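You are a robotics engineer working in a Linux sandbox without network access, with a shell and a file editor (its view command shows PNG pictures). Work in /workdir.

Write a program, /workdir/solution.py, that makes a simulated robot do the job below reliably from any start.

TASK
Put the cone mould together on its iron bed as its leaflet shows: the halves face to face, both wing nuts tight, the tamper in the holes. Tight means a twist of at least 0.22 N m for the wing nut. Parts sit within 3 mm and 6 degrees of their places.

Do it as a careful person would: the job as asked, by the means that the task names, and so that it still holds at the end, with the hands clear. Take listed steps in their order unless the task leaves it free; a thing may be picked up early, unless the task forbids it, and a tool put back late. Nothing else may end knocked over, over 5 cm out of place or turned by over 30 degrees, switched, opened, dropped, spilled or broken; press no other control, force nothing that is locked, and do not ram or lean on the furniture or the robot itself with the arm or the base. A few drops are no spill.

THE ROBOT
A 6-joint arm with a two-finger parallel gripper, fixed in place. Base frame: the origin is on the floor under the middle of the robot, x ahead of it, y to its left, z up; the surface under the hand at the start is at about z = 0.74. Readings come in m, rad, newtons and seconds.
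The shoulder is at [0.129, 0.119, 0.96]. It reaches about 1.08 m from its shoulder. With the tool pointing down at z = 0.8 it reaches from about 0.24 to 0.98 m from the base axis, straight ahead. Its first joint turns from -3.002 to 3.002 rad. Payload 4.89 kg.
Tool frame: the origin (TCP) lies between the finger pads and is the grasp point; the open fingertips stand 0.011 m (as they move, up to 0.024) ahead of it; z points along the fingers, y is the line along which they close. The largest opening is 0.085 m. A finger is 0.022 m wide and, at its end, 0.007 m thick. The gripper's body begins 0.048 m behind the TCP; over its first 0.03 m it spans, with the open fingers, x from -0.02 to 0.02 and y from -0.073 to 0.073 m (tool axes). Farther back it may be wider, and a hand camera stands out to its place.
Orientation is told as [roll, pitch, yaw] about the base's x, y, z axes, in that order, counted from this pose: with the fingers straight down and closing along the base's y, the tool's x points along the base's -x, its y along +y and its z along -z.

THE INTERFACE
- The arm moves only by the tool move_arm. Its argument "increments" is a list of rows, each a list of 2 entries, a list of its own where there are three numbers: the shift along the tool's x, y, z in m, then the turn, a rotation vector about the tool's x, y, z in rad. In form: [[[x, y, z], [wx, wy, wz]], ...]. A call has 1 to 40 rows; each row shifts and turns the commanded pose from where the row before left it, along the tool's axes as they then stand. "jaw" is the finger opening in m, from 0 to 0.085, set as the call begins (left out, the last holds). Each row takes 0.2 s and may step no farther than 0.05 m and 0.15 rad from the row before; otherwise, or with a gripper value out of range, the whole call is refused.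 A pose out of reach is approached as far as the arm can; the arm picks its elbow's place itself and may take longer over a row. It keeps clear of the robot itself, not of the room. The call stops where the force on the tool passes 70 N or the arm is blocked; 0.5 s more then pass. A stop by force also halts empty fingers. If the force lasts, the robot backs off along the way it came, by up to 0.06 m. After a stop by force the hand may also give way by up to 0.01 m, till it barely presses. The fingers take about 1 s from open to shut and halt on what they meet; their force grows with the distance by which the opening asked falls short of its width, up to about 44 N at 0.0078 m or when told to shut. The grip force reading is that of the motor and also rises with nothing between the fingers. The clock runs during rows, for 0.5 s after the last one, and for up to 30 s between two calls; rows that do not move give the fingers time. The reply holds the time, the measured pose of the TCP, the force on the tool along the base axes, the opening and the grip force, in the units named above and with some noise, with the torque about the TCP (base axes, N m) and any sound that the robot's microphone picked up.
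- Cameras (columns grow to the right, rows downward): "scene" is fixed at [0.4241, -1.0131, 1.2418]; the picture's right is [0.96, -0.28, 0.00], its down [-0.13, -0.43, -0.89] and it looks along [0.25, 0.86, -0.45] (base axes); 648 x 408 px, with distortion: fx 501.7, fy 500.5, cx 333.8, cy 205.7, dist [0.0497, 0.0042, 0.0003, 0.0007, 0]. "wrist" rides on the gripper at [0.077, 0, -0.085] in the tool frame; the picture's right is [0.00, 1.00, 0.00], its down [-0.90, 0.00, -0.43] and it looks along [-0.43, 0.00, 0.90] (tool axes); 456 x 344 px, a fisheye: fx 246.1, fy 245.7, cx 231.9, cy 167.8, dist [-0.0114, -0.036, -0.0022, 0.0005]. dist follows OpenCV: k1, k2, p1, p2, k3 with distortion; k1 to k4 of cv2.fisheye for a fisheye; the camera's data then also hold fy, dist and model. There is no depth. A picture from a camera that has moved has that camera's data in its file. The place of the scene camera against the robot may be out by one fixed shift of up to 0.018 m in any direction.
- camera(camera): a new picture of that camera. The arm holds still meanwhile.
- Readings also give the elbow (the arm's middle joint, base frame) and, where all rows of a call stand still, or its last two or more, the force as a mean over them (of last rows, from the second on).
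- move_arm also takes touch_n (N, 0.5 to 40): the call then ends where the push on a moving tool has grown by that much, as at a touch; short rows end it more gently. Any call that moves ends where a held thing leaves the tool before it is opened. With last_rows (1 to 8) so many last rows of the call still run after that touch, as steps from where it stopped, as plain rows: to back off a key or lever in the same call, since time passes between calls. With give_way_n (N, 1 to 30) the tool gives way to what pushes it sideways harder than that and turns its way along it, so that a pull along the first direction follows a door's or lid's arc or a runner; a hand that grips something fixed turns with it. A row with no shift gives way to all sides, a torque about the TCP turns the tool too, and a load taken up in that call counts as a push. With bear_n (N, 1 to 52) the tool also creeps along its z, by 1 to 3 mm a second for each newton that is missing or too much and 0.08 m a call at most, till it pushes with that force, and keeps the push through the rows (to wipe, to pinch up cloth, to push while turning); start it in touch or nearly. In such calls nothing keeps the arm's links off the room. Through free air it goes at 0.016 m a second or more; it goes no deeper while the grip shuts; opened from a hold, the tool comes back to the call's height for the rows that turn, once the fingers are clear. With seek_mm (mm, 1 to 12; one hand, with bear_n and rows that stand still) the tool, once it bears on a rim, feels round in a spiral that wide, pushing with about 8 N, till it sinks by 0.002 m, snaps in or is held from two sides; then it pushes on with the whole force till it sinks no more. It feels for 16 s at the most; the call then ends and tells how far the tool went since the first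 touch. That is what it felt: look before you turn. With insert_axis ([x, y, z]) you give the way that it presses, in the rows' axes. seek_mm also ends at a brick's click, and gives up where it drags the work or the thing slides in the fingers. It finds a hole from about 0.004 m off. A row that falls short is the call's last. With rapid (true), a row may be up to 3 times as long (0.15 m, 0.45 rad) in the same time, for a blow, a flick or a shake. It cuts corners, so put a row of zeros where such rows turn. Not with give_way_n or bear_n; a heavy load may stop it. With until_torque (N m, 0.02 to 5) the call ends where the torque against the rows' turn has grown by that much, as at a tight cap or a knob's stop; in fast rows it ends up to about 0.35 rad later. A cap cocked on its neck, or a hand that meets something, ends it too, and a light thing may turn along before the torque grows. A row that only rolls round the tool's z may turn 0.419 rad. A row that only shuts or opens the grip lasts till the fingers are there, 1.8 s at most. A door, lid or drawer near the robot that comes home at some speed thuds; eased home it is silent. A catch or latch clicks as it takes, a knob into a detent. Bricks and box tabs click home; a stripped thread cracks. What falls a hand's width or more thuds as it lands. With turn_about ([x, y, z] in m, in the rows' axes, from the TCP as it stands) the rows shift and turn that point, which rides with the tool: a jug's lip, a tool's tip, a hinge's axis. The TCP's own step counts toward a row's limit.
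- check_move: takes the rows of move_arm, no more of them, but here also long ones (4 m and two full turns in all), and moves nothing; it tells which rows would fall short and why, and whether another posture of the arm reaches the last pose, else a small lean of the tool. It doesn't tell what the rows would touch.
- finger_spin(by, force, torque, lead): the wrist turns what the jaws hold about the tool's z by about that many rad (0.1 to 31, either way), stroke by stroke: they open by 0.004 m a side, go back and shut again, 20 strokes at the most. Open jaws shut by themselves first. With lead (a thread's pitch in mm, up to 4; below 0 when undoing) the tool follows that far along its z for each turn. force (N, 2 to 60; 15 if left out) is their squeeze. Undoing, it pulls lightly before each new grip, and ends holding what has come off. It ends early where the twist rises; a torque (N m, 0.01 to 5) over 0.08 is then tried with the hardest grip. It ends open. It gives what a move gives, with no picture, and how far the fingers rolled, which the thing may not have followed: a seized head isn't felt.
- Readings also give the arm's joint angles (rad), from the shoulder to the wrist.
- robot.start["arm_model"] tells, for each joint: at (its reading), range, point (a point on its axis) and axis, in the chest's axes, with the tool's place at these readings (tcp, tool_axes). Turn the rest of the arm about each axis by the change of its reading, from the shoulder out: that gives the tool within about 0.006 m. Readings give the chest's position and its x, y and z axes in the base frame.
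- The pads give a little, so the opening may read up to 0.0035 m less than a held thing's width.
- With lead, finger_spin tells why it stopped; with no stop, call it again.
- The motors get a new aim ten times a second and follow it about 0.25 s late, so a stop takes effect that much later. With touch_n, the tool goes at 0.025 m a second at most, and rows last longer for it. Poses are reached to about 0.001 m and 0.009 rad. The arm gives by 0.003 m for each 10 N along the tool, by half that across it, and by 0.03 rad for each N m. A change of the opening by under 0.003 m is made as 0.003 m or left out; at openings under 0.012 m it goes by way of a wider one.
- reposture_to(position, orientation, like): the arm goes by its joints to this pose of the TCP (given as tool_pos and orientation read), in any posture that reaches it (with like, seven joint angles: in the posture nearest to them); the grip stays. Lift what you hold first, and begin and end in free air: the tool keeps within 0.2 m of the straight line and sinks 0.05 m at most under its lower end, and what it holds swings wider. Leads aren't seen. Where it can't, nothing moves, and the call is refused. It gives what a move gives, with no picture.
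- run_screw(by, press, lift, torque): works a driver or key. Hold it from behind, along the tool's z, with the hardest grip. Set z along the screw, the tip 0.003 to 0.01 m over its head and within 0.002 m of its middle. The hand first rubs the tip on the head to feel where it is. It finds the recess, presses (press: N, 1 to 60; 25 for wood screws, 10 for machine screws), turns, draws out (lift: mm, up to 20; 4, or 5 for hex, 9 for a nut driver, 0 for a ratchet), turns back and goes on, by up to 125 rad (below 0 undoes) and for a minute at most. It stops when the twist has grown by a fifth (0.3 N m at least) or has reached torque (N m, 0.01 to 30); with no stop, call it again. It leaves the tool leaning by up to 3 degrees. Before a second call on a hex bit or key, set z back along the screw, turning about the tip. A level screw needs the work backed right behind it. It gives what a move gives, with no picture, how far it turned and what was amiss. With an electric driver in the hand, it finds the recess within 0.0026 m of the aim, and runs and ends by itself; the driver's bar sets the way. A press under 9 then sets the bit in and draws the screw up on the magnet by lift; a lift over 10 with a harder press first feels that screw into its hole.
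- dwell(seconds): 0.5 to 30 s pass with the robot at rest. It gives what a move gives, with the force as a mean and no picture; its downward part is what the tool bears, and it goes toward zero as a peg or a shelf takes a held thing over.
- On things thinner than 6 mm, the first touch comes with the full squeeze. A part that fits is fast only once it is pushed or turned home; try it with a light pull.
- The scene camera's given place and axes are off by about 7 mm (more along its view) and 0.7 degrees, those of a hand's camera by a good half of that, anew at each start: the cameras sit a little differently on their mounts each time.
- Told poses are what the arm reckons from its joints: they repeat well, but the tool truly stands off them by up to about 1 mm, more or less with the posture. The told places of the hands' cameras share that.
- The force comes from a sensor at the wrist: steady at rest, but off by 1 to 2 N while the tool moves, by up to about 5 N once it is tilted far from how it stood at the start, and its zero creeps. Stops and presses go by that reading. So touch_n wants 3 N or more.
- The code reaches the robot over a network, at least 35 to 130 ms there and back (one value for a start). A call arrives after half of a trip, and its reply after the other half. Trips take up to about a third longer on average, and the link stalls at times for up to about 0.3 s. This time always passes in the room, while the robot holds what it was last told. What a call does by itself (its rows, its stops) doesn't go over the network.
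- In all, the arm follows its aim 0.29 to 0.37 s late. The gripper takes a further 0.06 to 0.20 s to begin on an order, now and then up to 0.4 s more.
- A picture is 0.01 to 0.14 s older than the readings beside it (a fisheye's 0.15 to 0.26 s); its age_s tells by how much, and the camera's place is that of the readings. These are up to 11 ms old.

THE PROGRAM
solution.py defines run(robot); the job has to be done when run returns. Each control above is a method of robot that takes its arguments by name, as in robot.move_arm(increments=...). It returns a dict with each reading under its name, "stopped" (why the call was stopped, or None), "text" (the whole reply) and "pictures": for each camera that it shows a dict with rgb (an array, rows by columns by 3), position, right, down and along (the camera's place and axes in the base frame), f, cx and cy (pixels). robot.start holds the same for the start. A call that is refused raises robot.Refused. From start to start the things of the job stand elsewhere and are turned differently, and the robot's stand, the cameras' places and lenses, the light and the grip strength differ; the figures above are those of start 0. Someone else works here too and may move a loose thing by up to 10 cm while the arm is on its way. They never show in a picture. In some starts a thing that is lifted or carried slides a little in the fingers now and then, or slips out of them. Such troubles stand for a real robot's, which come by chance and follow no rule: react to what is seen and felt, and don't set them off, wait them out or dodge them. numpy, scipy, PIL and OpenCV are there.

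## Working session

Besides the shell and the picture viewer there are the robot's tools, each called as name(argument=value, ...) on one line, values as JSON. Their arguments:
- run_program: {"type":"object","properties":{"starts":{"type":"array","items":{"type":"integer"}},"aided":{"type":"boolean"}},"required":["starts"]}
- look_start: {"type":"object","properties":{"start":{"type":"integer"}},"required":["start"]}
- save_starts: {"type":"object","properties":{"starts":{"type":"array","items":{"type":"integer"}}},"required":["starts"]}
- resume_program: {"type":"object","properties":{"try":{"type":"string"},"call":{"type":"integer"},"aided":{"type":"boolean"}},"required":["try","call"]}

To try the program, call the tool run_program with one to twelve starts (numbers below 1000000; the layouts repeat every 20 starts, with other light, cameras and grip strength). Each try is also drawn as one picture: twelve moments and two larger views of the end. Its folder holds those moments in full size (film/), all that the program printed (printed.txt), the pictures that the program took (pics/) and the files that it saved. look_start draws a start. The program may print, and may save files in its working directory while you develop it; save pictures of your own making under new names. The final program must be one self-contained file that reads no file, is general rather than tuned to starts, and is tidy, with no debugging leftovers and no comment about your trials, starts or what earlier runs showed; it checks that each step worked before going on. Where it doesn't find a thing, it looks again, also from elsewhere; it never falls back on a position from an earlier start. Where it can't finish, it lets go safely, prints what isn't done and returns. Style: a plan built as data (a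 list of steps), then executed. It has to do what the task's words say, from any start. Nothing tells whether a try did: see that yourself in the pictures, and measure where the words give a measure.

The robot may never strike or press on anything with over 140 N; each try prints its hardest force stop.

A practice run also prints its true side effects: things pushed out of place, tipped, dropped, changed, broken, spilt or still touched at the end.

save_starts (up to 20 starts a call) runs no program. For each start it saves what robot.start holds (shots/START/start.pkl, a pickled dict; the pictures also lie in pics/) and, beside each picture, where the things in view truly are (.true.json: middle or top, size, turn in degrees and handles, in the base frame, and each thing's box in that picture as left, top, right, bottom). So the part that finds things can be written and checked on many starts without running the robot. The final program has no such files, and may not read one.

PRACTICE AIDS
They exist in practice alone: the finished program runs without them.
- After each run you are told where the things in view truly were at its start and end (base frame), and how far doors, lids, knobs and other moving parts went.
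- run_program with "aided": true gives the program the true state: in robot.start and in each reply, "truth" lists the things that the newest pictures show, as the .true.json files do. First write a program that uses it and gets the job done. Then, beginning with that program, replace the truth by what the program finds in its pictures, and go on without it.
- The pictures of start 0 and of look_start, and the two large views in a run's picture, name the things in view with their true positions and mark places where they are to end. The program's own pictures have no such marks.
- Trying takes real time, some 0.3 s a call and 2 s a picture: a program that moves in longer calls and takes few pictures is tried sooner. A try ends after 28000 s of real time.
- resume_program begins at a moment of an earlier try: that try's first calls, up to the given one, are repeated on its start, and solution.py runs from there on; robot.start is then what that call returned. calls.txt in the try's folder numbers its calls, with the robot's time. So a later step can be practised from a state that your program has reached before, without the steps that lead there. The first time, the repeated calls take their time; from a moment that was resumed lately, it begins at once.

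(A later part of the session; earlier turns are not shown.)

View /workdir/v/m0.png

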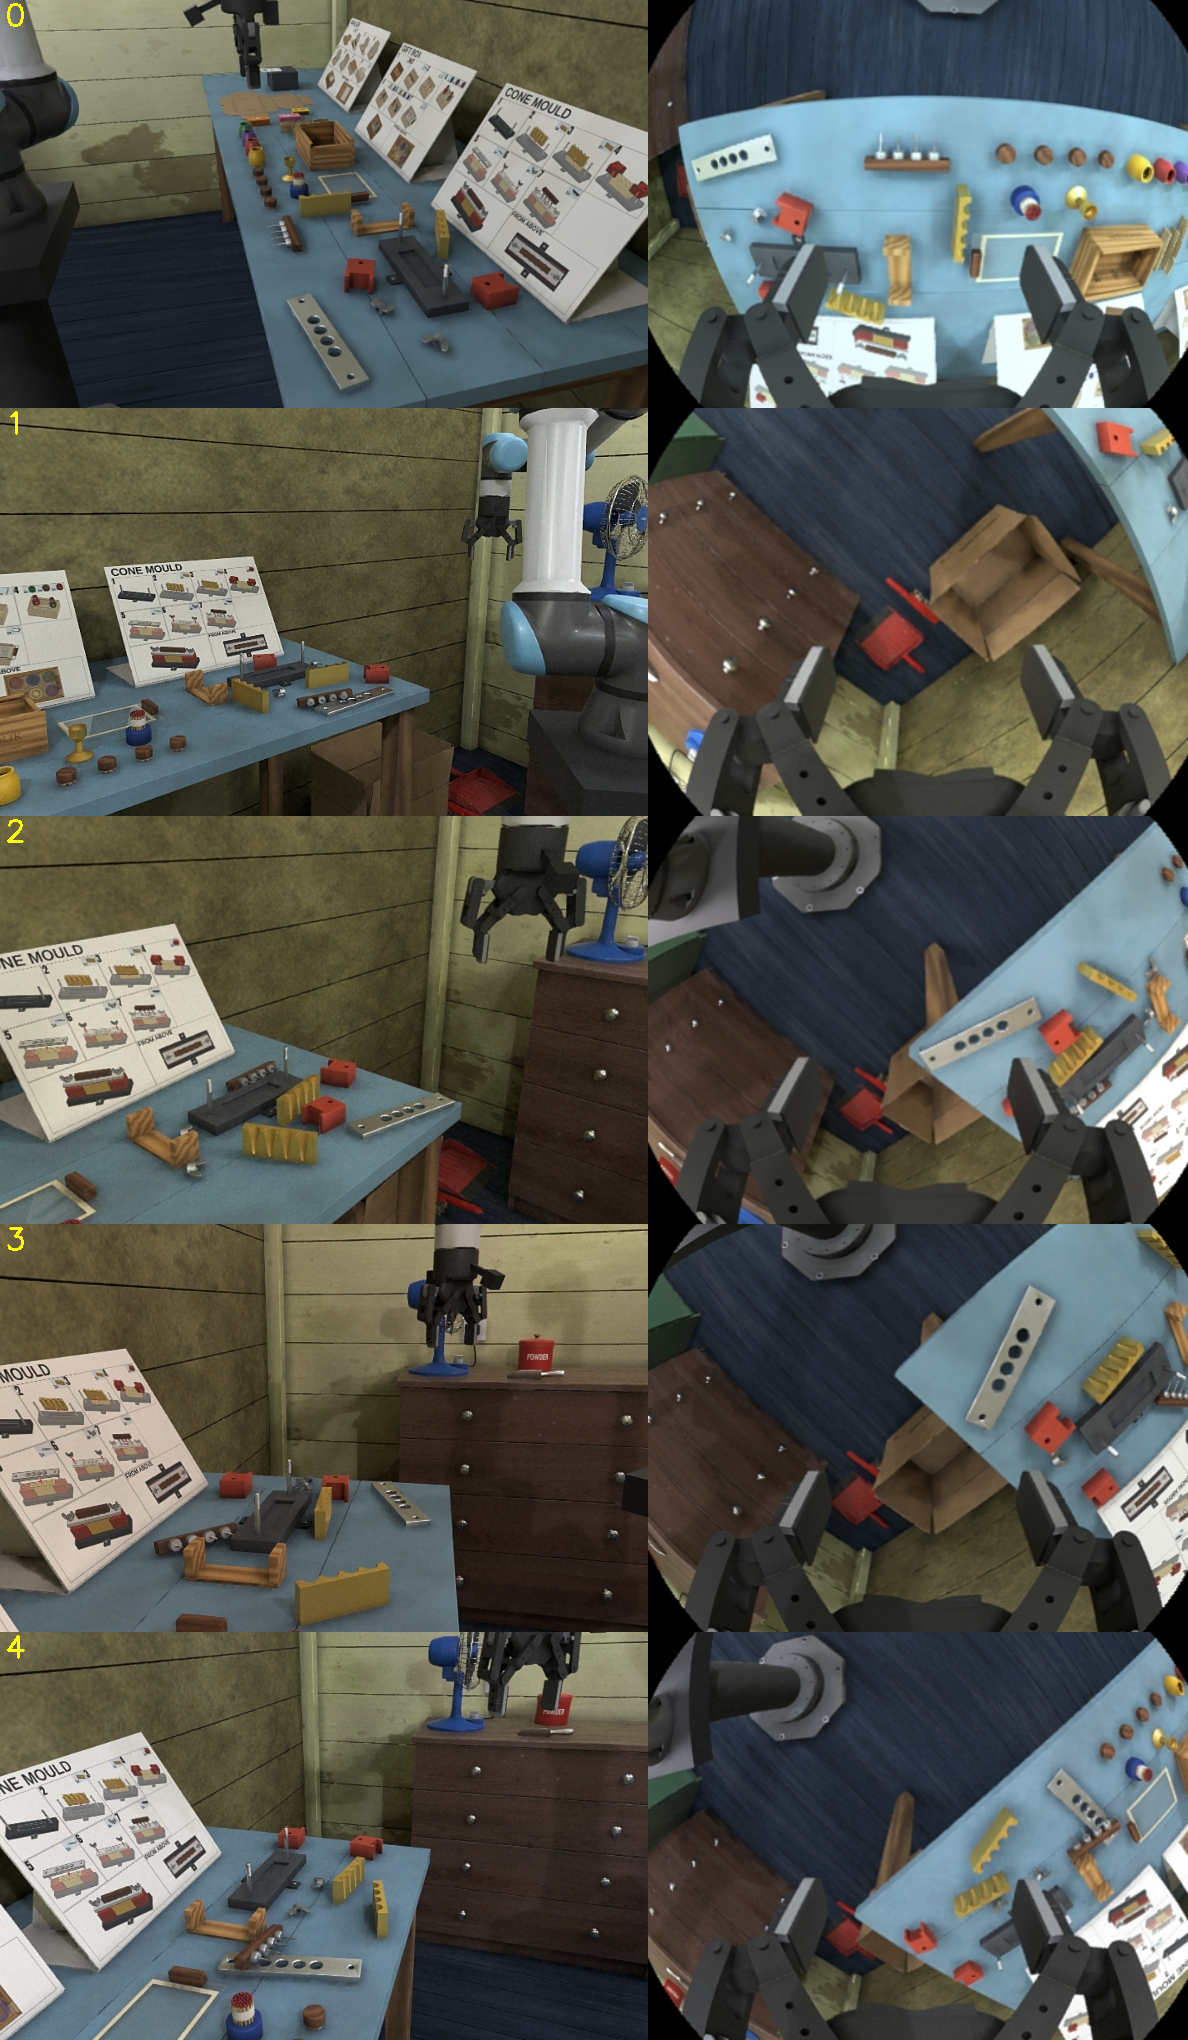

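```bash
cd /workdir; mkdir -p dev; cat > dev/cam.py <<'E'
import numpy as np, cv2, json, pickle
def proj(p, X):
    X=np.asarray(X,float).reshape(-1,3)-np.array(p['position'])
    x=X@np.array(p['right']); y=X@np.array(p['down']); z=X@np.array(p['along'])
    d=p['dist']
    if p['model']=='fisheye':
        r=np.hypot(x,y)+1e-12; t=np.arctan2(r,z); t2=t*t
        td=t*(1+t2*(d[0]+t2*(d[1]+t2*(d[2]+t2*d[3]))))
        return np.c_[p['cx']+p['f']*td*x/r, p['cy']+p['fy']*td*y/r]
    x=x/z;y=y/z;r2=x*x+y*y;k=1+r2*(d[0]+r2*(d[1]+r2*d[4]))
    return np.c_[p['cx']+p['f']*(x*k+2*d[2]*x*y+d[3]*(r2+2*x*x)), p['cy']+p['fy']*(y*k+d[2]*(r2+2*y*y)+2*d[3]*x*y)]
def start(i): return pickle.load(open(f'/workdir/shots/{i}/start.pkl','rb'))
def truth(i):
    d={}
    for c in ('scene','wrist'):
        for t in json.load(open(f'/workdir/shots/{i}/pics/000_{c}.true.json'))['things']:
            d[(t['name'],tuple(t['centre']))]=t
    return [t for k,t in sorted(d.items())]
PARTS=('mould half','end clamp','filling plate','pin tamper','wing nut')
E
python3 -c "
import sys; sys.path.insert(0,'dev')
from cam import *
for k in range(2):
  ims=[]
  for i in range(k*10,k*10+10):
    p=start(i)['pictures']['scene']
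    T=[t for t in truth(i) if t['name'] in PARTS]
    B=np.array([t['box'] for t in T]); 
    P=proj(p,[t['centre'] for t in T]); c=(P.min(0)+P.max(0))/2
    w=max(np.ptp(P[:,0])+110,(np.ptp(P[:,1])+70)*2); h=w/2
    s=800/w
    M=np.array([[s,0,400-s*c[0]],[0,s,200-s*c[1]]])
    im=cv2.warpAffine(p['rgb'][...,::-1].copy(),M,(800,400),flags=cv2.INTER_CUBIC)
    cv2.putText(im,str(i),(5,25),0,1,(0,255,255),2); ims.append(im)
  cv2.imwrite(f'v/m{k}.png',np.vstack([np.hstack(ims[j:j+2]) for j in range(0,10,2)]))
"
```

```text
Traceback (most recent call last):
  File "<string>", line 9, in <module>
    B=np.array([t['box'] for t in T]);
                ~^^^^^^^
KeyError: 'box'
```

View /workdir/v/m0.png

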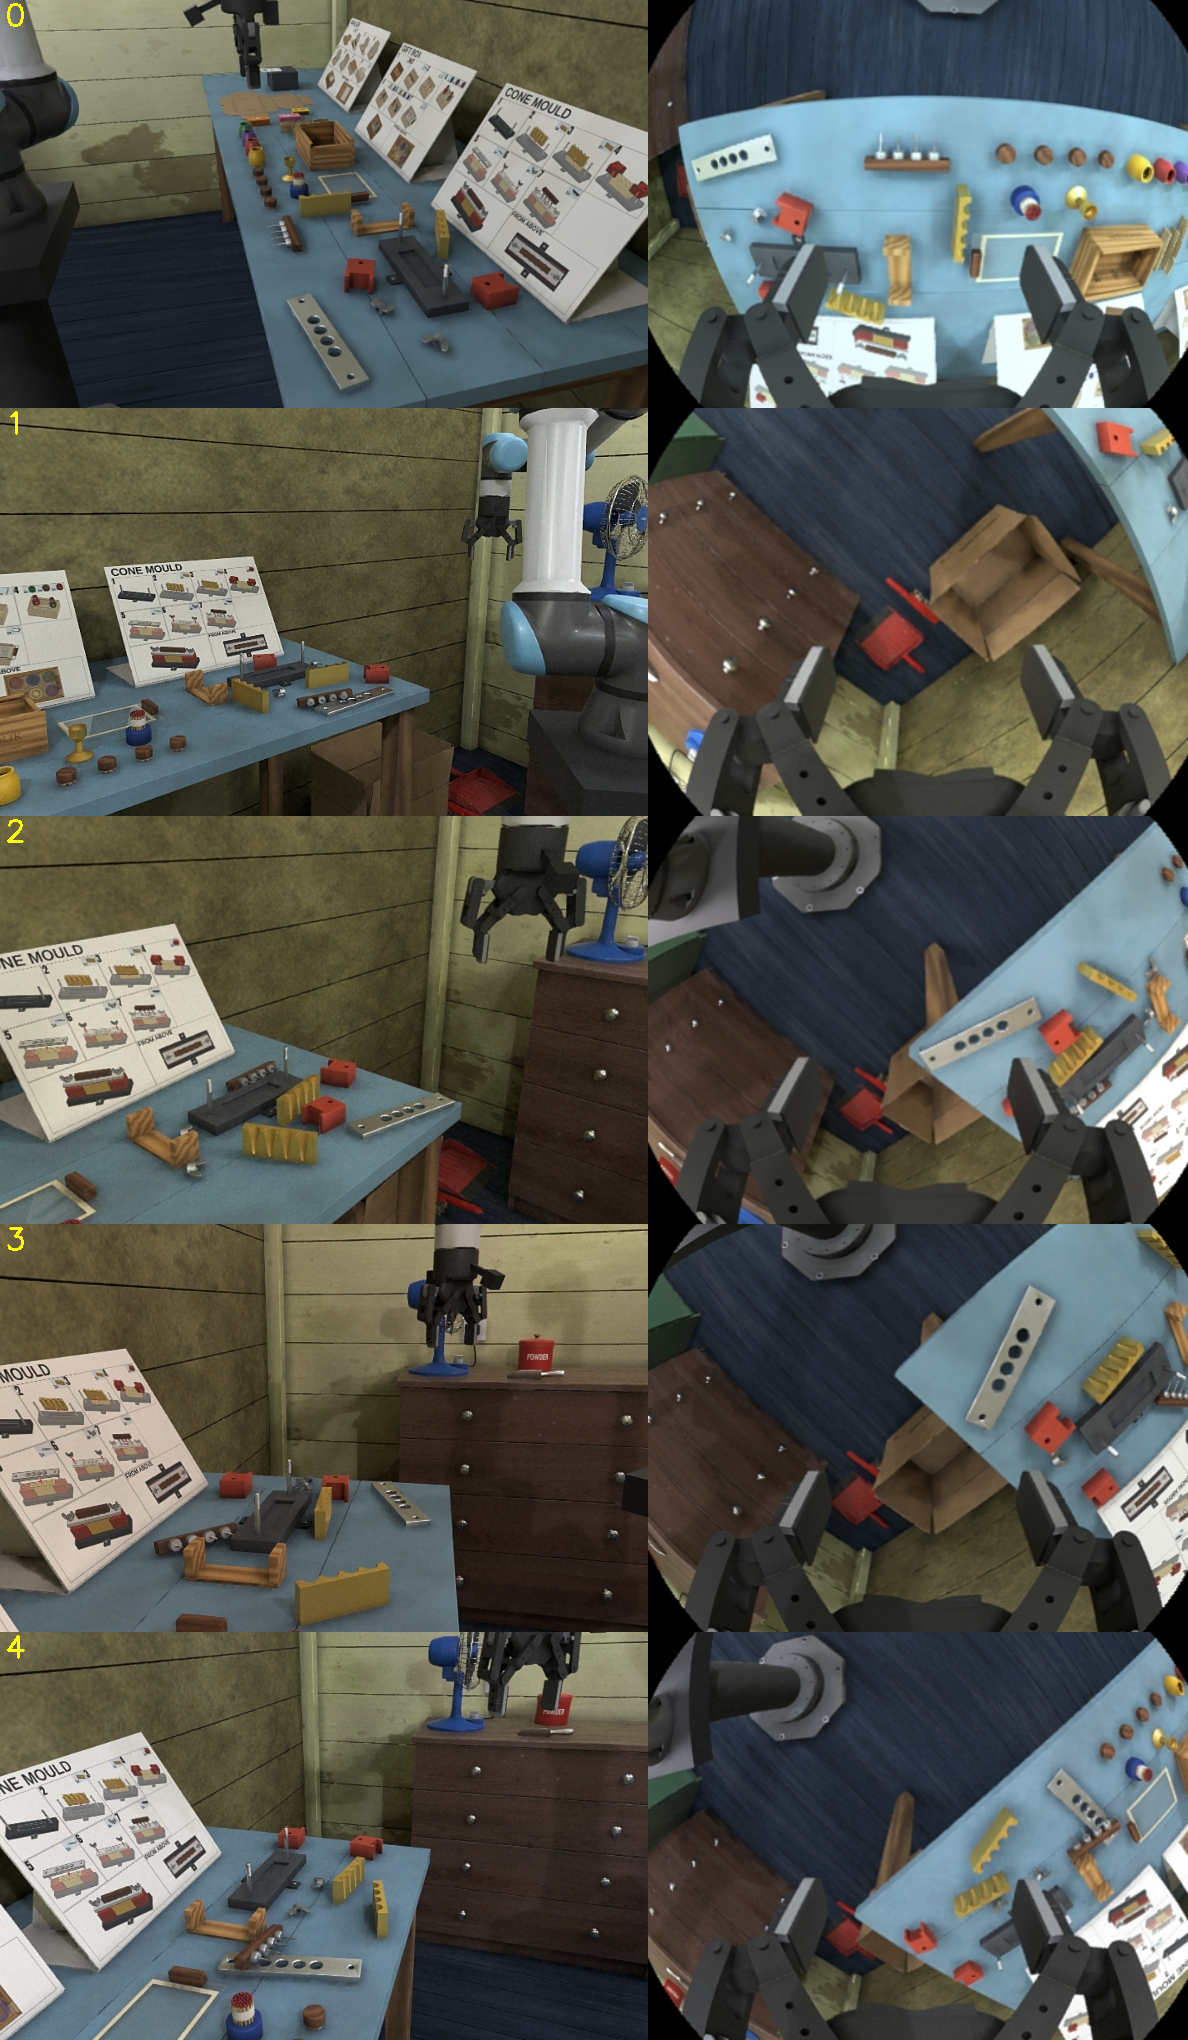

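View /workdir/v/m1.png

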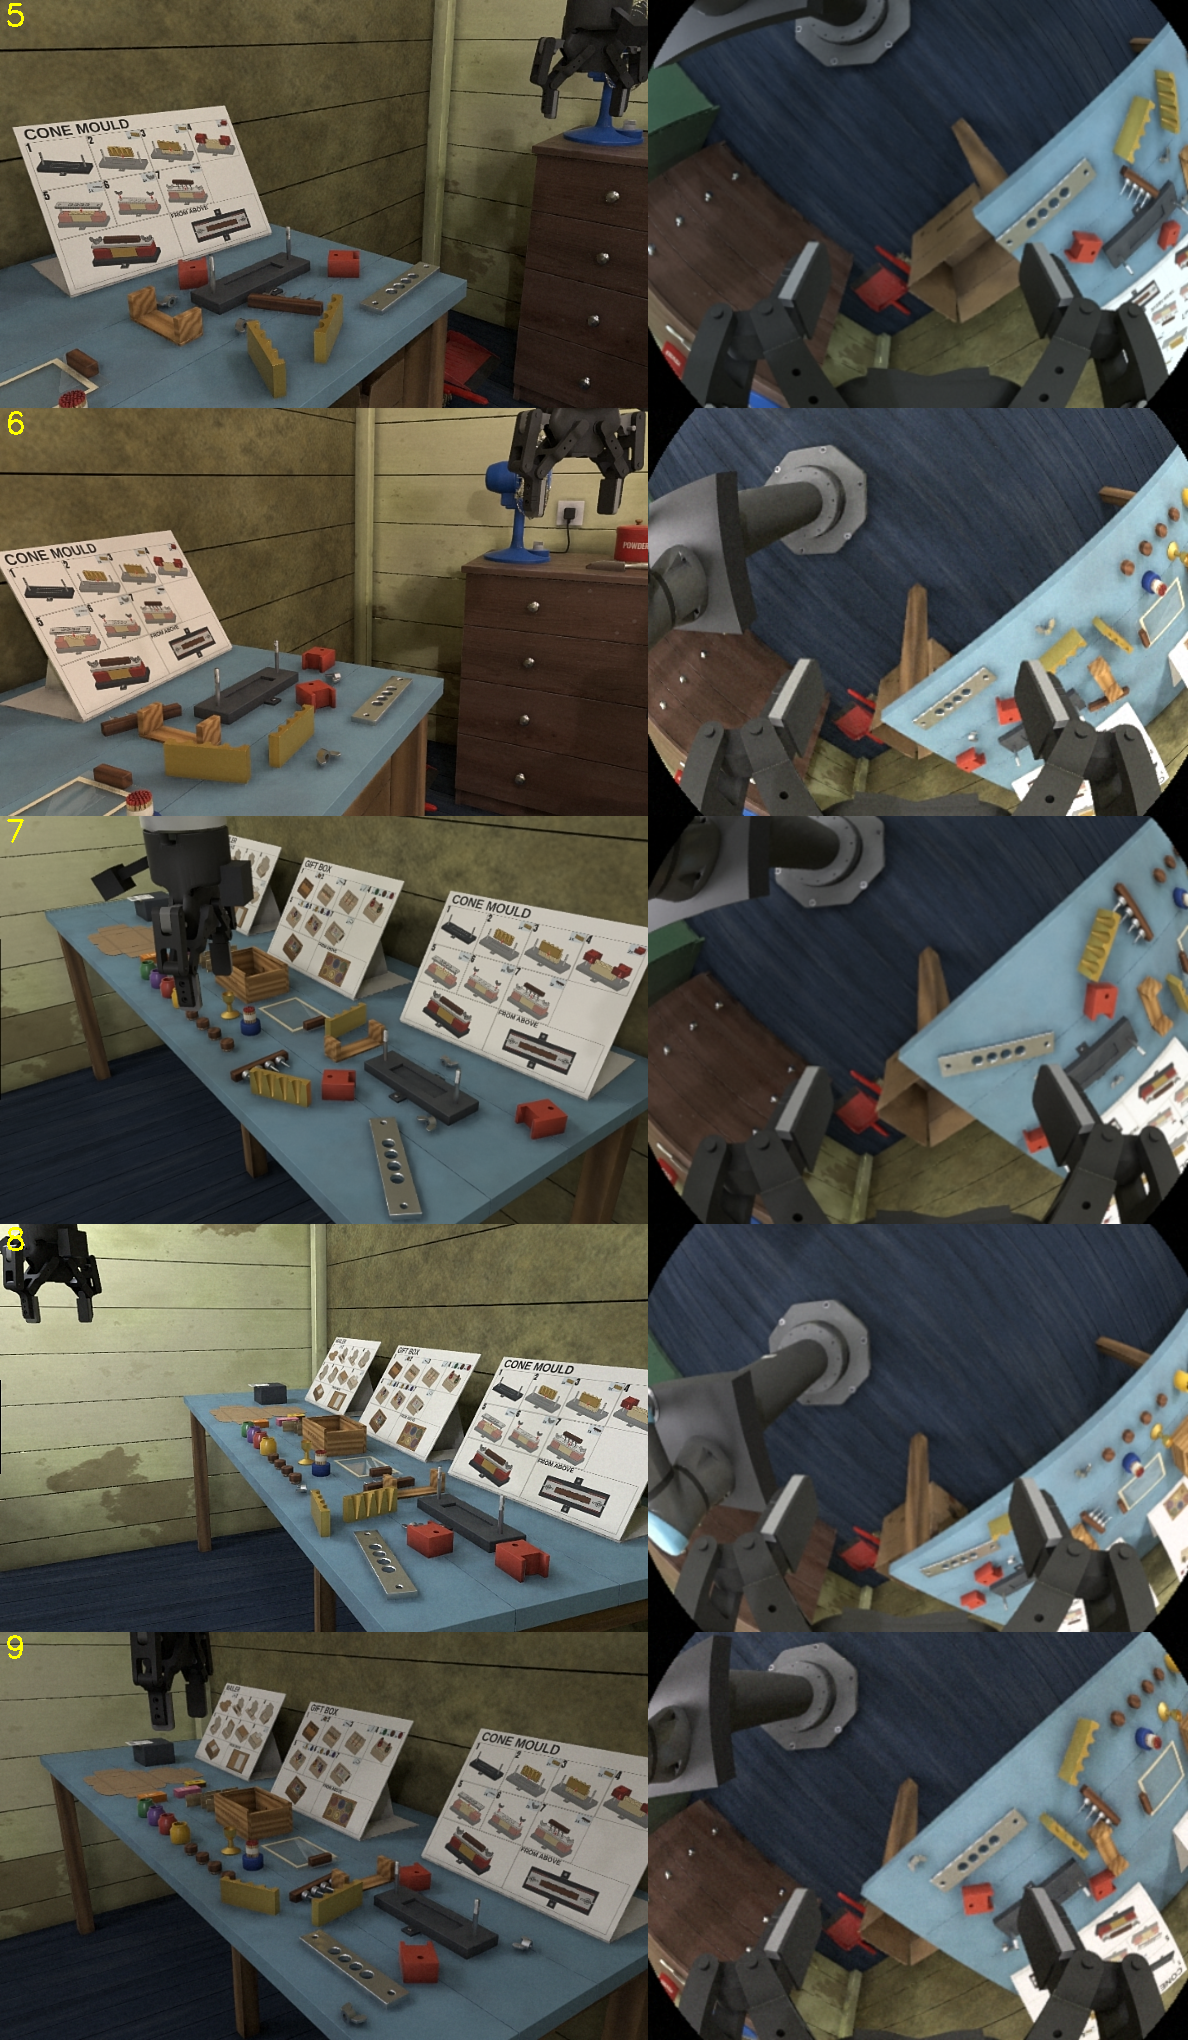

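```bash
cd /workdir; python3 -c "
import sys; sys.path.insert(0,'dev')
from cam import *
for k in range(2):
  ims=[]
  for i in range(k*10,k*10+10):
    p=start(i)['pictures']['scene']
    T=[t for t in truth(i) if t['name'] in PARTS]
    P=proj(p,[t['centre'] for t in T]); c=(P.min(0)+P.max(0))/2
    w=max(np.ptp(P[:,0])+110,(np.ptp(P[:,1])+70)*2); h=w/2
    s=800/w
    M=np.array([[s,0,400-s*c[0]],[0,s,200-s*c[1]]])
    im=cv2.warpAffine(p['rgb'][...,::-1].copy(),M,(800,400),flags=cv2.INTER_CUBIC)
    cv2.putText(im,str(i),(5,25),0,1,(0,255,255),2); ims.append(im)
  cv2.imwrite(f'v/c{k}.png',np.vstack([np.hstack(ims[j:j+2]) for j in range(0,10,2)]))
"
```

```text
(no output)
```

View /workdir/v/c1.png

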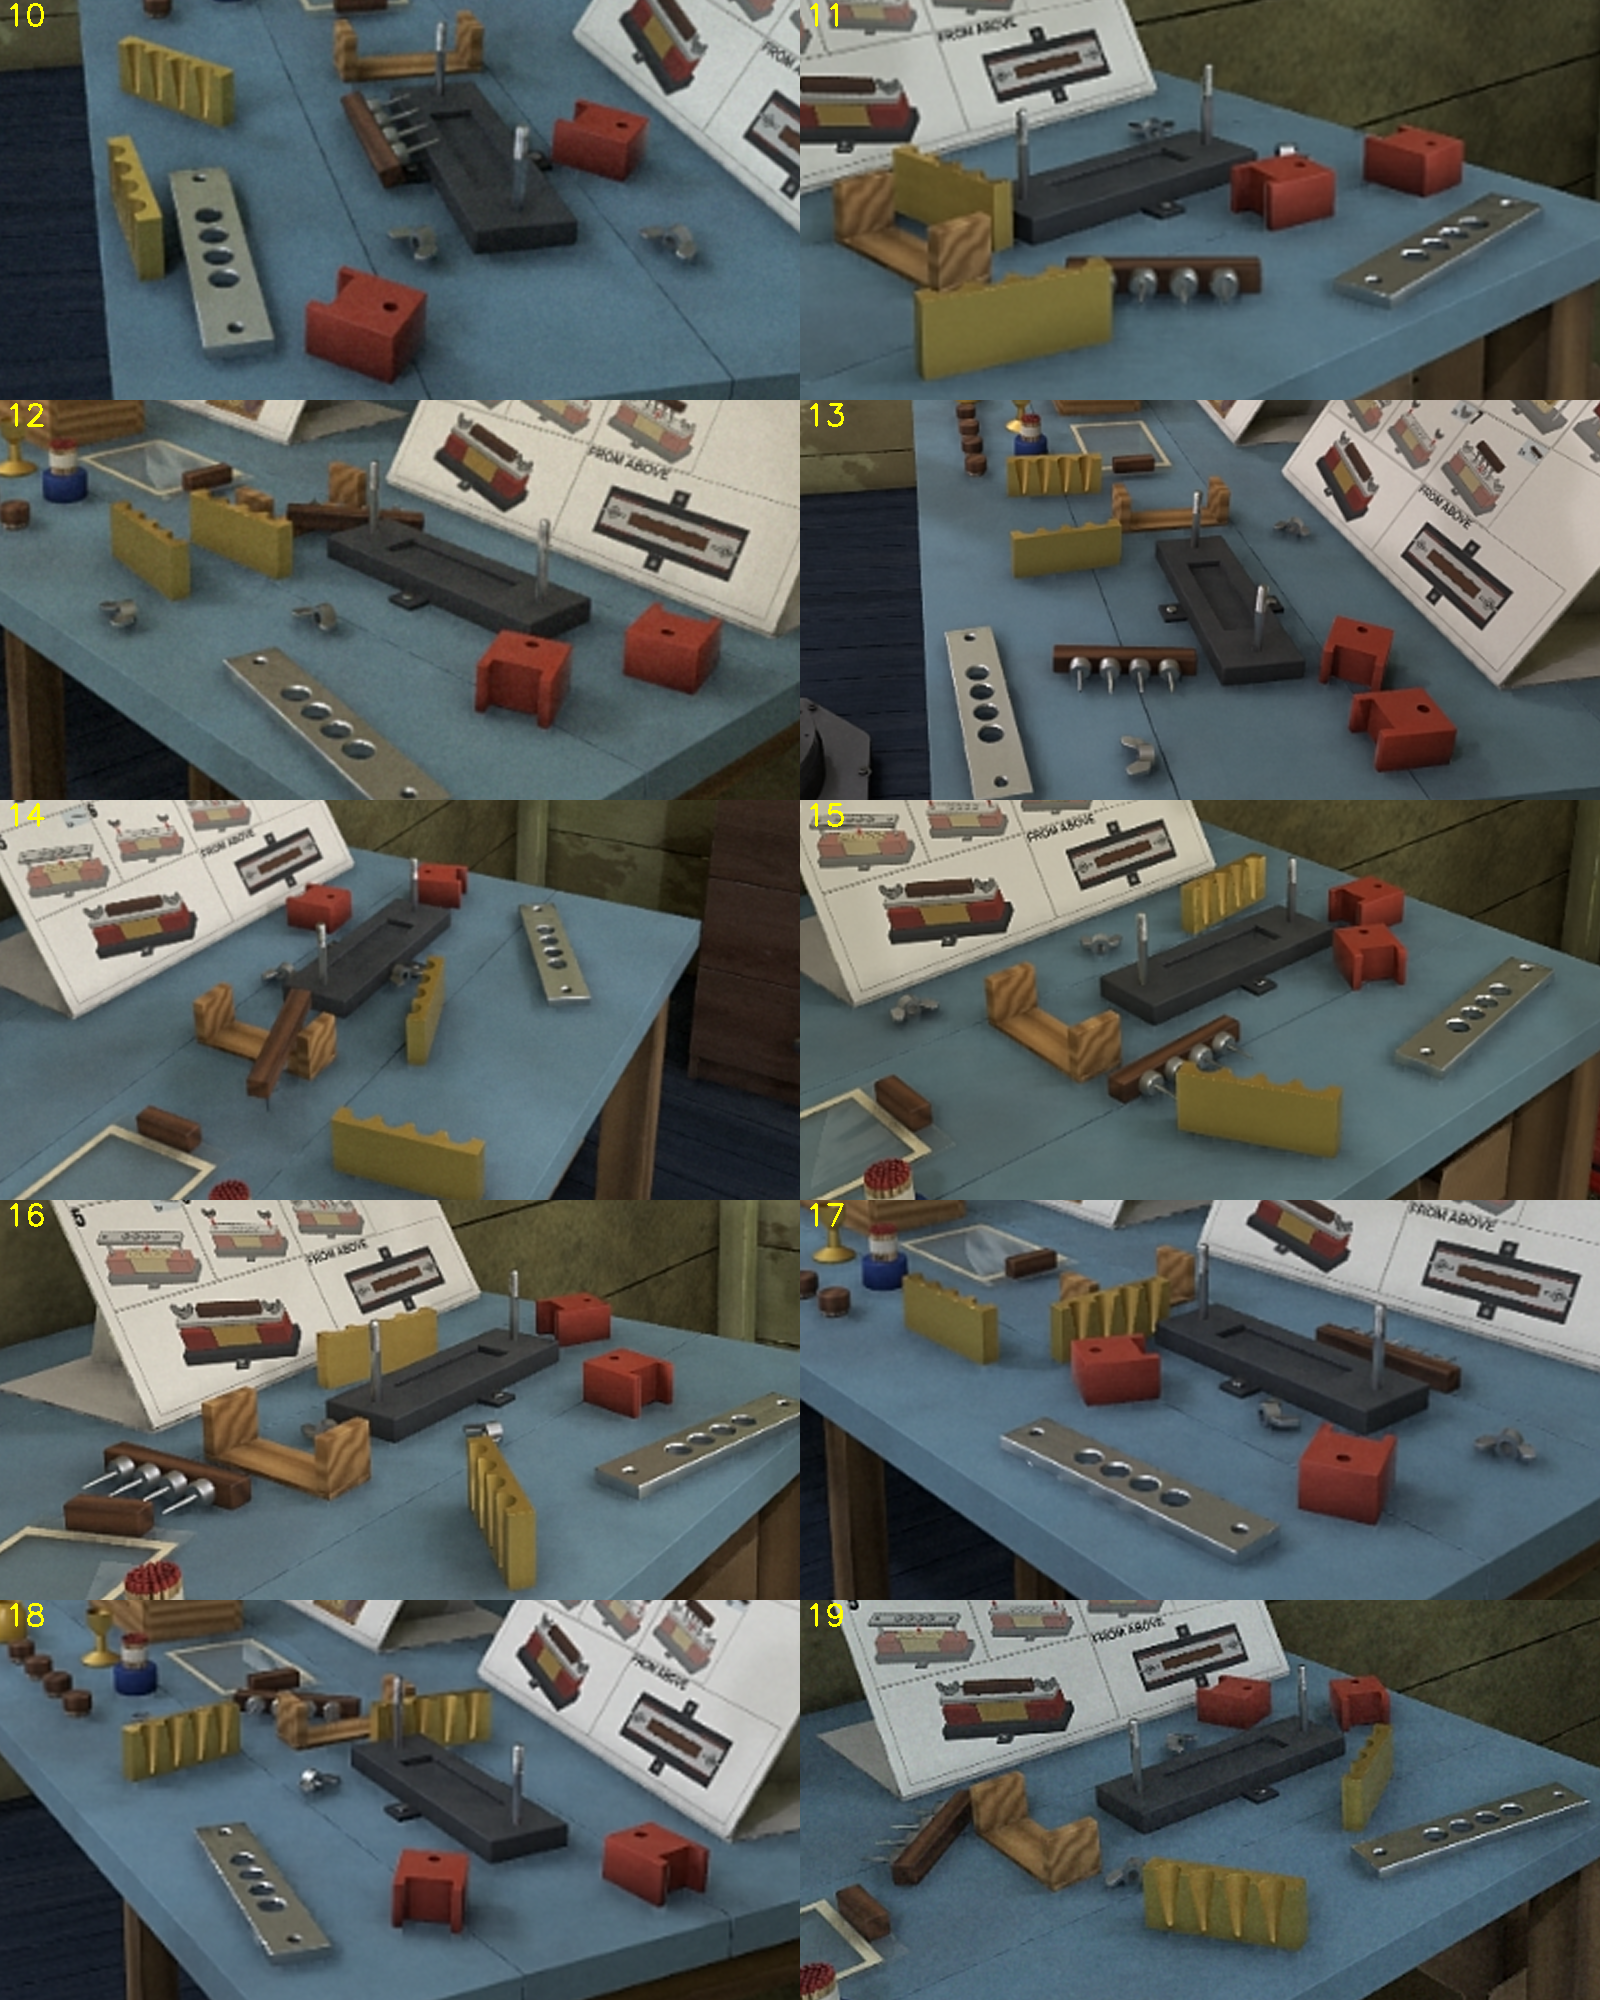

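```bash
cd /workdir; cat > dev/base.py <<'E'
import pickle
import numpy as np, cv2
from scipy.spatial.transform import Rotation as Rot
R0=np.diag([-1.,1,-1])
def rv(v): return Rot.from_rotvec(v).as_matrix()
def logR(R): return Rot.from_matrix(R).as_rotvec()
def pose(r): return np.array(r['tool_pos']), Rot.from_euler('xyz',r['orientation']).as_matrix()@R0
def down(yaw): return rv([0,0,yaw])@R0
class Arm:
    def __init__(s,robot):
        s.robot=robot; s.r=robot.start; s.log=[]
    def rows(s,p1,R1,step=0.04,turn=0.13,p0=None,Ra=None):
        if p0 is None: p0,Ra=pose(s.r)
        p1=np.array(p1,float)
        w=logR(Ra.T@R1); n=max(1,int(np.ceil(max(np.linalg.norm(p1-p0)/step,np.linalg.norm(w)/turn))))
        out=[];R=Ra
        for i in range(n):
            out.append([(R.T@(p1-p0)/n).tolist(),(w/n).tolist()]); R=R@rv(w/n)
        return out
    def go(s,p,R,step=0.04,**k):
        rows=s.rows(p,R,step)
        while rows:
            s.r=s.robot.move_arm(increments=rows[:40],**k); rows=rows[40:]
        q,Q=pose(s.r)
        print('go',np.round(p,4),'err',np.round((q-p)*1000,1),np.round(logR(Q@R.T),4),s.r['stopped'],s.r['wrist_force'],s.r['width'],list(s.r.get('pictures',{})))
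        return s.r
    def look(s,tag,cam='wrist'):
        r=s.robot.camera(camera=cam); s.r=r; r['tag']=tag; s.log.append(r); return r
    def save(s): pickle.dump(s.log,open('log.pkl','wb'))
CAM=np.array([0.077,0,-0.085]); ALONG=np.array([-0.431,0,0.9024])
def view(target,dist,yaw,lean=0.0):
    R=down(yaw)@rv([0,lean,0])
    return np.array(target)-R@(CAM+dist*ALONG),R
E
cat dev/base.py > solution.py; cat >> solution.py <<'E'
def run(robot):
    a=Arm(robot)
    print(robot.start.get('truth'))
    a.go([0.72,-0.35,1.0],down(0)); print(a.r['text']); a.look('over'); print(a.r['text'])
    a.look('scene','scene')
    a.go(*view([1.0,-0.37,0.86],0.25,0,-0.5)); a.look('leaflet')
    a.go([0.72,-0.35,1.0],down(0))
    for name,t,d in [('bed',[0.775,-0.36,0.76],0.21),('rest',[0.775,-0.17,0.76],0.2),('tamper',[0.571,-0.141,0.749],0.15),('plate',[0.571,-0.45,0.745],0.16),('nut',[0.724,-0.508,0.748],0.14),('clamp',[0.668,-0.332,0.757],0.2),('half',[0.68,-0.062,0.763],0.19)]:
        for yaw in (-1.57,0,1.57,2.8):
            p,R=view(t,d,yaw)
            p0,R0_=pose(a.r)
            if yaw==-1.57:
                a.go([p0[0],p0[1],0.92],R0_); a.go([p[0],p[1],0.92],down(0.6))
            a.go(p,R); a.look(name)
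    a.save()
E
```

```text
(no output)
```

run_program(starts=[0], aided=true)

```text
start 0: the program crashed; ended at 3 s after 3 calls; force stops 0; side effects: none; picture: runs/002_start0/film.png
truly, at the start (base frame, m): mould half middle [0.864, -0.247, 0.763], turned -113.0 degrees; end clamp middle [0.668, -0.332, 0.757], turned 66.0 degrees; mould half middle [0.68, -0.062, 0.763], turned 178.0 degrees; end clamp middle [0.865, -0.431, 0.757], turned -178.0 degrees; filling plate middle [0.571, -0.45, 0.745], turned -81.0 degrees; pin tamper middle [0.571, -0.141, 0.749], turned 88.0 degrees; wing nut middle [0.724, -0.508, 0.748], turned -52.0 degrees; wing nut middle [0.677, -0.409, 0.748], turned 125.0 degrees; cork middle [0.57, 0.0, 0.75], turned -90.0 degrees; match holder middle [0.645, 0.04, 0.768], turned -90.0 degrees; cork middle [0.57, 0.06, 0.75], turned -90.0 degrees; cork middle [0.57, 0.12, 0.75], turned -90.0 degrees; brass burner middle [0.645, 0.14, 0.768], turned -90.0 degrees; sliding lid middle [0.765, 0.047, 0.75], turned -90.0 degrees; cork middle [0.57, 0.18, 0.75], turned -90.0 degrees
truly, at the end (base frame, m): mould half middle [0.864, -0.247, 0.763], turned -113.0 degrees; end clamp middle [0.668, -0.332, 0.757], turned 66.0 degrees; mould half middle [0.68, -0.062, 0.763], turned 178.0 degrees; end clamp middle [0.865, -0.431, 0.757], turned -178.0 degrees; filling plate middle [0.571, -0.45, 0.745], turned -81.0 degrees; pin tamper middle [0.571, -0.141, 0.749], turned 88.0 degrees; wing nut middle [0.724, -0.508, 0.748], turned -52.0 degrees; wing nut middle [0.677, -0.409, 0.748], turned 125.0 degrees; mould leaflet middle [1.022, -0.302, 0.873], turned -88.0 degrees
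48], 'size': [0.039, 0.017, 0.022], 'yaw': -52.0, 'tilt': 90, 'foot_top_z': [0.74, 0.757]}, {'name': 'wing nut', 'centre': [0.677, -0.409, 0.748], 'size': [0.039, 0.017, 0.022], 'yaw': 125.0, 'tilt': 90, 'foot_top_z': [0.74, 0.757]}, {'name': 'cork', 'centre': [0.57, 0.0, 0.75], 'size': [0.028, 0.028, 0.021], 'yaw': -90.0, 'tilt': 0, 'foot_top_z': [0.74, 0.761]}, {'name': 'match holder', 'centre': [0.645, 0.04, 0.768], 'size': [0.043, 0.043, 0.056], 'yaw': -90.0, 'tilt': 0, 'foot_top_z': [0.74, 0.796]}, {'name': 'cork', 'centre': [0.57, 0.06, 0.75], 'size': [0.028, 0.028, 0.021], 'yaw': -90.0, 'tilt': 0, 'foot_top_z': [0.74, 0.761]}, {'name': 'cork', 'centre': [0.57, 0.12, 0.75], 'size': [0.028, 0.028, 0.021], 'yaw': -90.0, 'tilt': 0, 'foot_top_z': [0.74, 0.761]}, {'name': 'brass burner', 'centre': [0.645, 0.14, 0.768], 'size': [0.043, 0.043, 0.056], 'yaw': -90.0, 'tilt': 0, 'foot_top_z': [0.74, 0.796]}, {'name': 'sliding lid', 'centre': [0.765, 0.047, 0.75], 'size': [0.168, 0.11, 0.021], 'yaw': -90.0, 'tilt': 0, 'foot_top_z': [0.74, 0.761]}, {'name': 'cork', 'centre': [0.57, 0.18, 0.75], 'size': [0.028, 0.028, 0.021], 'yaw': -90.0, 'tilt': 0, 'foot_top_z': [0.74, 0.761]}]
go [ 0.72 -0.35  1.  ] err [ 0.5 -0.2 -0.2] [0. 0. 0.] None [-0.1, 0.8, 0.4] 0.0852 []
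time: 3.1
tool_pos: [0.7205, -0.3502, 0.9998]
orientation: [0.0, 0.0, 0.0]
wrist_force: [-0.1, 0.8, 0.4]
wrist_torque: [-0.11, -0.01, -0.02]
width: 0.0852
grasp_force: 0.0
joint angles: [-0.667, 0.625, 0.0, 1.108, 1.733, 1.571, -0.668]
elbow: [0.2601, -0.1481, 1.305]
joints allow a turn about the tool's z of: [3.665, -2.269]
chest position: [0.0001, -0.0001, 0.9599]
chest axes: [[1.0, 0.0, 0.0], [0.0, 1.0, 0.0], [0.0, 0.0, 1.0]]
taken
Traceback (most recent call last):
  File "solution.py", line 39, in run
    a.go(*view([1.0,-0.37,0.86],0.25,0,-0.5)); a.look('leaflet')
    ~~~~^^^^^^^^^^^^^^^^^^^^^^^^^^^^^^^^^^^^^
  File "solution.py", line 21, in go
    rows=s.rows(p,R,step)
  File "solution.py", line 13, in rows
    if p0 is None: p0,Ra=pose(s.r)
                         ~~~~^^^^^
  File "solution.py", line 7, in pose
    def pose(r): return np.array(r['tool_pos']), Rot.from_euler('xyz',r['orientation']).as_matrix()@R0
                                 ~^^^^^^^^^^^^
KeyError: 'tool_pos'
```

```bash
cd /workdir; python3 - <<'E'
s=open('dev/base.py').read()
s=s.replace("r=s.robot.camera(camera=cam); s.r=r; r['tag']=tag; s.log.append(r); return r","r=dict(s.robot.camera(camera=cam)); r['tag']=tag; r['state']=s.r; s.log.append(r); return r")
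open('dev/base.py','w').write(s)
t=open('solution.py').read()
t=t[t.index('def run(robot)'):].replace("print(robot.start.get('truth'))","pass").replace("a.look('over'); print(a.r['text'])","print(list(a.look('over')))")
open('solution.py','w').write(s+t)
E
```

```text
(no output)
```

run_program(starts=[0], aided=true)

```text
start 0: the program ran to its end; ended at 134 s after 76 calls; force stops 0; side effects: none; picture: runs/003_start0/film.png
truly, at the start (base frame, m): mould half middle [0.864, -0.247, 0.763], turned -113.0 degrees; end clamp middle [0.668, -0.332, 0.757], turned 66.0 degrees; mould half middle [0.68, -0.062, 0.763], turned 178.0 degrees; end clamp middle [0.865, -0.431, 0.757], turned -178.0 degrees; filling plate middle [0.571, -0.45, 0.745], turned -81.0 degrees; pin tamper middle [0.571, -0.141, 0.749], turned 88.0 degrees; wing nut middle [0.724, -0.508, 0.748], turned -52.0 degrees; wing nut middle [0.677, -0.409, 0.748], turned 125.0 degrees; cork middle [0.57, 0.0, 0.75], turned -90.0 degrees; match holder middle [0.645, 0.04, 0.768], turned -90.0 degrees; cork middle [0.57, 0.06, 0.75], turned -90.0 degrees; cork middle [0.57, 0.12, 0.75], turned -90.0 degrees; brass burner middle [0.645, 0.14, 0.768], turned -90.0 degrees; sliding lid middle [0.765, 0.047, 0.75], turned -90.0 degrees; cork middle [0.57, 0.18, 0.75], turned -90.0 degrees
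truly, at the end (base frame, m): mould half middle [0.864, -0.247, 0.763], turned -113.0 degrees; end clamp middle [0.668, -0.332, 0.757], turned 66.0 degrees; mould half middle [0.68, -0.062, 0.763], turned 178.0 degrees; end clamp middle [0.865, -0.431, 0.757], turned -178.0 degrees; filling plate middle [0.571, -0.45, 0.745], turned -81.0 degrees; pin tamper middle [0.571, -0.141, 0.749], turned 88.0 degrees; wing nut middle [0.724, -0.508, 0.748], turned -52.0 degrees; wing nut middle [0.677, -0.409, 0.748], turned 125.0 degrees; match holder middle [0.645, 0.04, 0.768], turned -90.0 degrees; sliding lid middle [0.765, 0.047, 0.75], turned -90.0 degrees; cork middle [0.57, 0.0, 0.75], turned -90.0 degrees; cork middle [0.57, 0.06, 0.75], turned -90.0 degrees; brass burner middle [0.645, 0.14, 0.768], turned -90.0 degrees; cork middle [0.57, 0.12, 0.75], turned -90.0 degrees; cork middle [0.57, 0.18, 0.75], turned -90.0 degrees; gift box middle [0.765, 0.26, 0.777], turned -90.0 degrees
24 -0.1331  0.92  ] err [0.2 0.1 0.3] [-0.0006 -0.0008 -0.001 ] None [-0.6, 0.7, -0.8] 0.0852 []
go [ 0.571 -0.458  0.92 ] err [ 0.7 -0.1 -0.4] [0.0035 0.0073 0.001 ] None [-0.7, 0.3, -0.8] 0.0852 []
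go [ 0.571  -0.458   0.8044] err [ 0.8 -0.1  0.1] [-0.005 -0.002 -0.001] None [-0.2, -0.2, -0.1] 0.0852 []
go [ 0.579  -0.45    0.8044] err [-0.3  0.   0. ] [0. 0. 0.] None [0.4, -0.1, 0.4] 0.0852 []
go [ 0.571  -0.442   0.8044] err [-0.1  0.6 -0.5] [0.002 0.002 0.003] None [0.5, 0.0, -0.2] 0.0852 []
go [ 0.5634 -0.4473  0.8044] err [6.1 4.1 0.1] [-0.0097  0.0025 -0.657 ] None [-0.1, 0.4, 0.9] 0.0852 []
go [ 0.5695 -0.4432  0.92  ] err [0.  0.  0.3] [-0.0017 -0.0011 -0.001 ] None [0.0, -0.4, 0.3] 0.0852 []
go [ 0.724  -0.5247  0.92  ] err [ 0.6  0.8 -0.7] [0.003  0.0045 0.007 ] None [0.5, -0.4, 0.7] 0.0852 []
go [ 0.724  -0.5247  0.7893] err [ 0.7 -0.4  0.5] [ 0.005 -0.002 -0.004] None [0.0, -0.2, 0.7] 0.0852 []
go [ 0.7407 -0.508   0.7893] err [-0.1  0.1  0.5] [ 0.002 -0.002  0.003] None [0.2, 0.0, 0.0] 0.0852 []
go [ 0.724  -0.4913  0.7893] err [0.1 0.  1.1] [-0.002 -0.003  0.004] None [0.5, -0.1, 0.4] 0.0852 []
go [ 0.7083 -0.5024  0.7893] err [7.1 6.1 0.3] [-0.0091 -0.0023 -0.548 ] None [0.2, 0.4, -0.3] 0.0852 []
go [ 0.7154 -0.4963  0.92  ] err [ 0.2 -1.2  0.1] [0.0095 0.0026 0.    ] None [-0.3, -0.7, -0.2] 0.0852 []
go [ 0.668  -0.3228  0.92  ] err [ 0.5  0.2 -0.4] [-0.0097 -0.0018 -0.006 ] None [0.1, -0.7, -0.5] 0.0852 []
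go [ 0.668  -0.3228  0.8525] err [0.9 0.1 1. ] [0.004 0.004 0.004] None [0.1, 0.4, 0.4] 0.0852 []
go [ 0.6588 -0.332   0.8525] err [-0.3 -0.2 -1.2] [-0.002  0.002 -0.002] None [0.7, 0.1, 0.2] 0.0852 []
go [ 0.668  -0.3412  0.8525] err [ 0.  -0.   0.5] [ 0.005 -0.002  0.001] None [0.0, 0.1, 0.8] 0.0852 []
go [ 0.6767 -0.3351  0.8525] err [-2.3 -0.3  0.1] [-0.006   0.0037 -0.43  ] None [0.2, -0.5, 0.3] 0.0852 []
go [ 0.6744 -0.3354  0.92  ] err [-0.5 -0.6  0. ] [ 0.0014 -0.0014 -0.002 ] None [-0.2, -0.6, -0.6] 0.0852 []
go [ 0.68   -0.0571  0.92  ] err [ 0.5  0.6 -0.3] [ 0.0017 -0.0025 -0.003 ] None [0.4, -0.6, 0.1] 0.0852 []
go [ 0.68   -0.0571  0.8495] err [0.4 0.6 0.7] [0.002 0.004 0.001] None [-0.2, 0.8, 0.1] 0.0852 []
go [ 0.6751 -0.062   0.8495] err [-0.6 -1.1  0.1] [-0.002 -0.     0.005] None [0.2, -0.3, 0.4] 0.0852 []
go [ 0.68   -0.0669  0.8495] err [ 0.1  0.7 -0.9] [-0.     0.002  0.003] None [0.2, -0.6, -0.1] 0.0852 []
go [ 0.6846 -0.0636  0.8495] err [-0.   0.7  0.3] [ 0.0008 -0.0035 -0.055 ] None [-0.2, -0.3, 0.1] 0.0852 []
```

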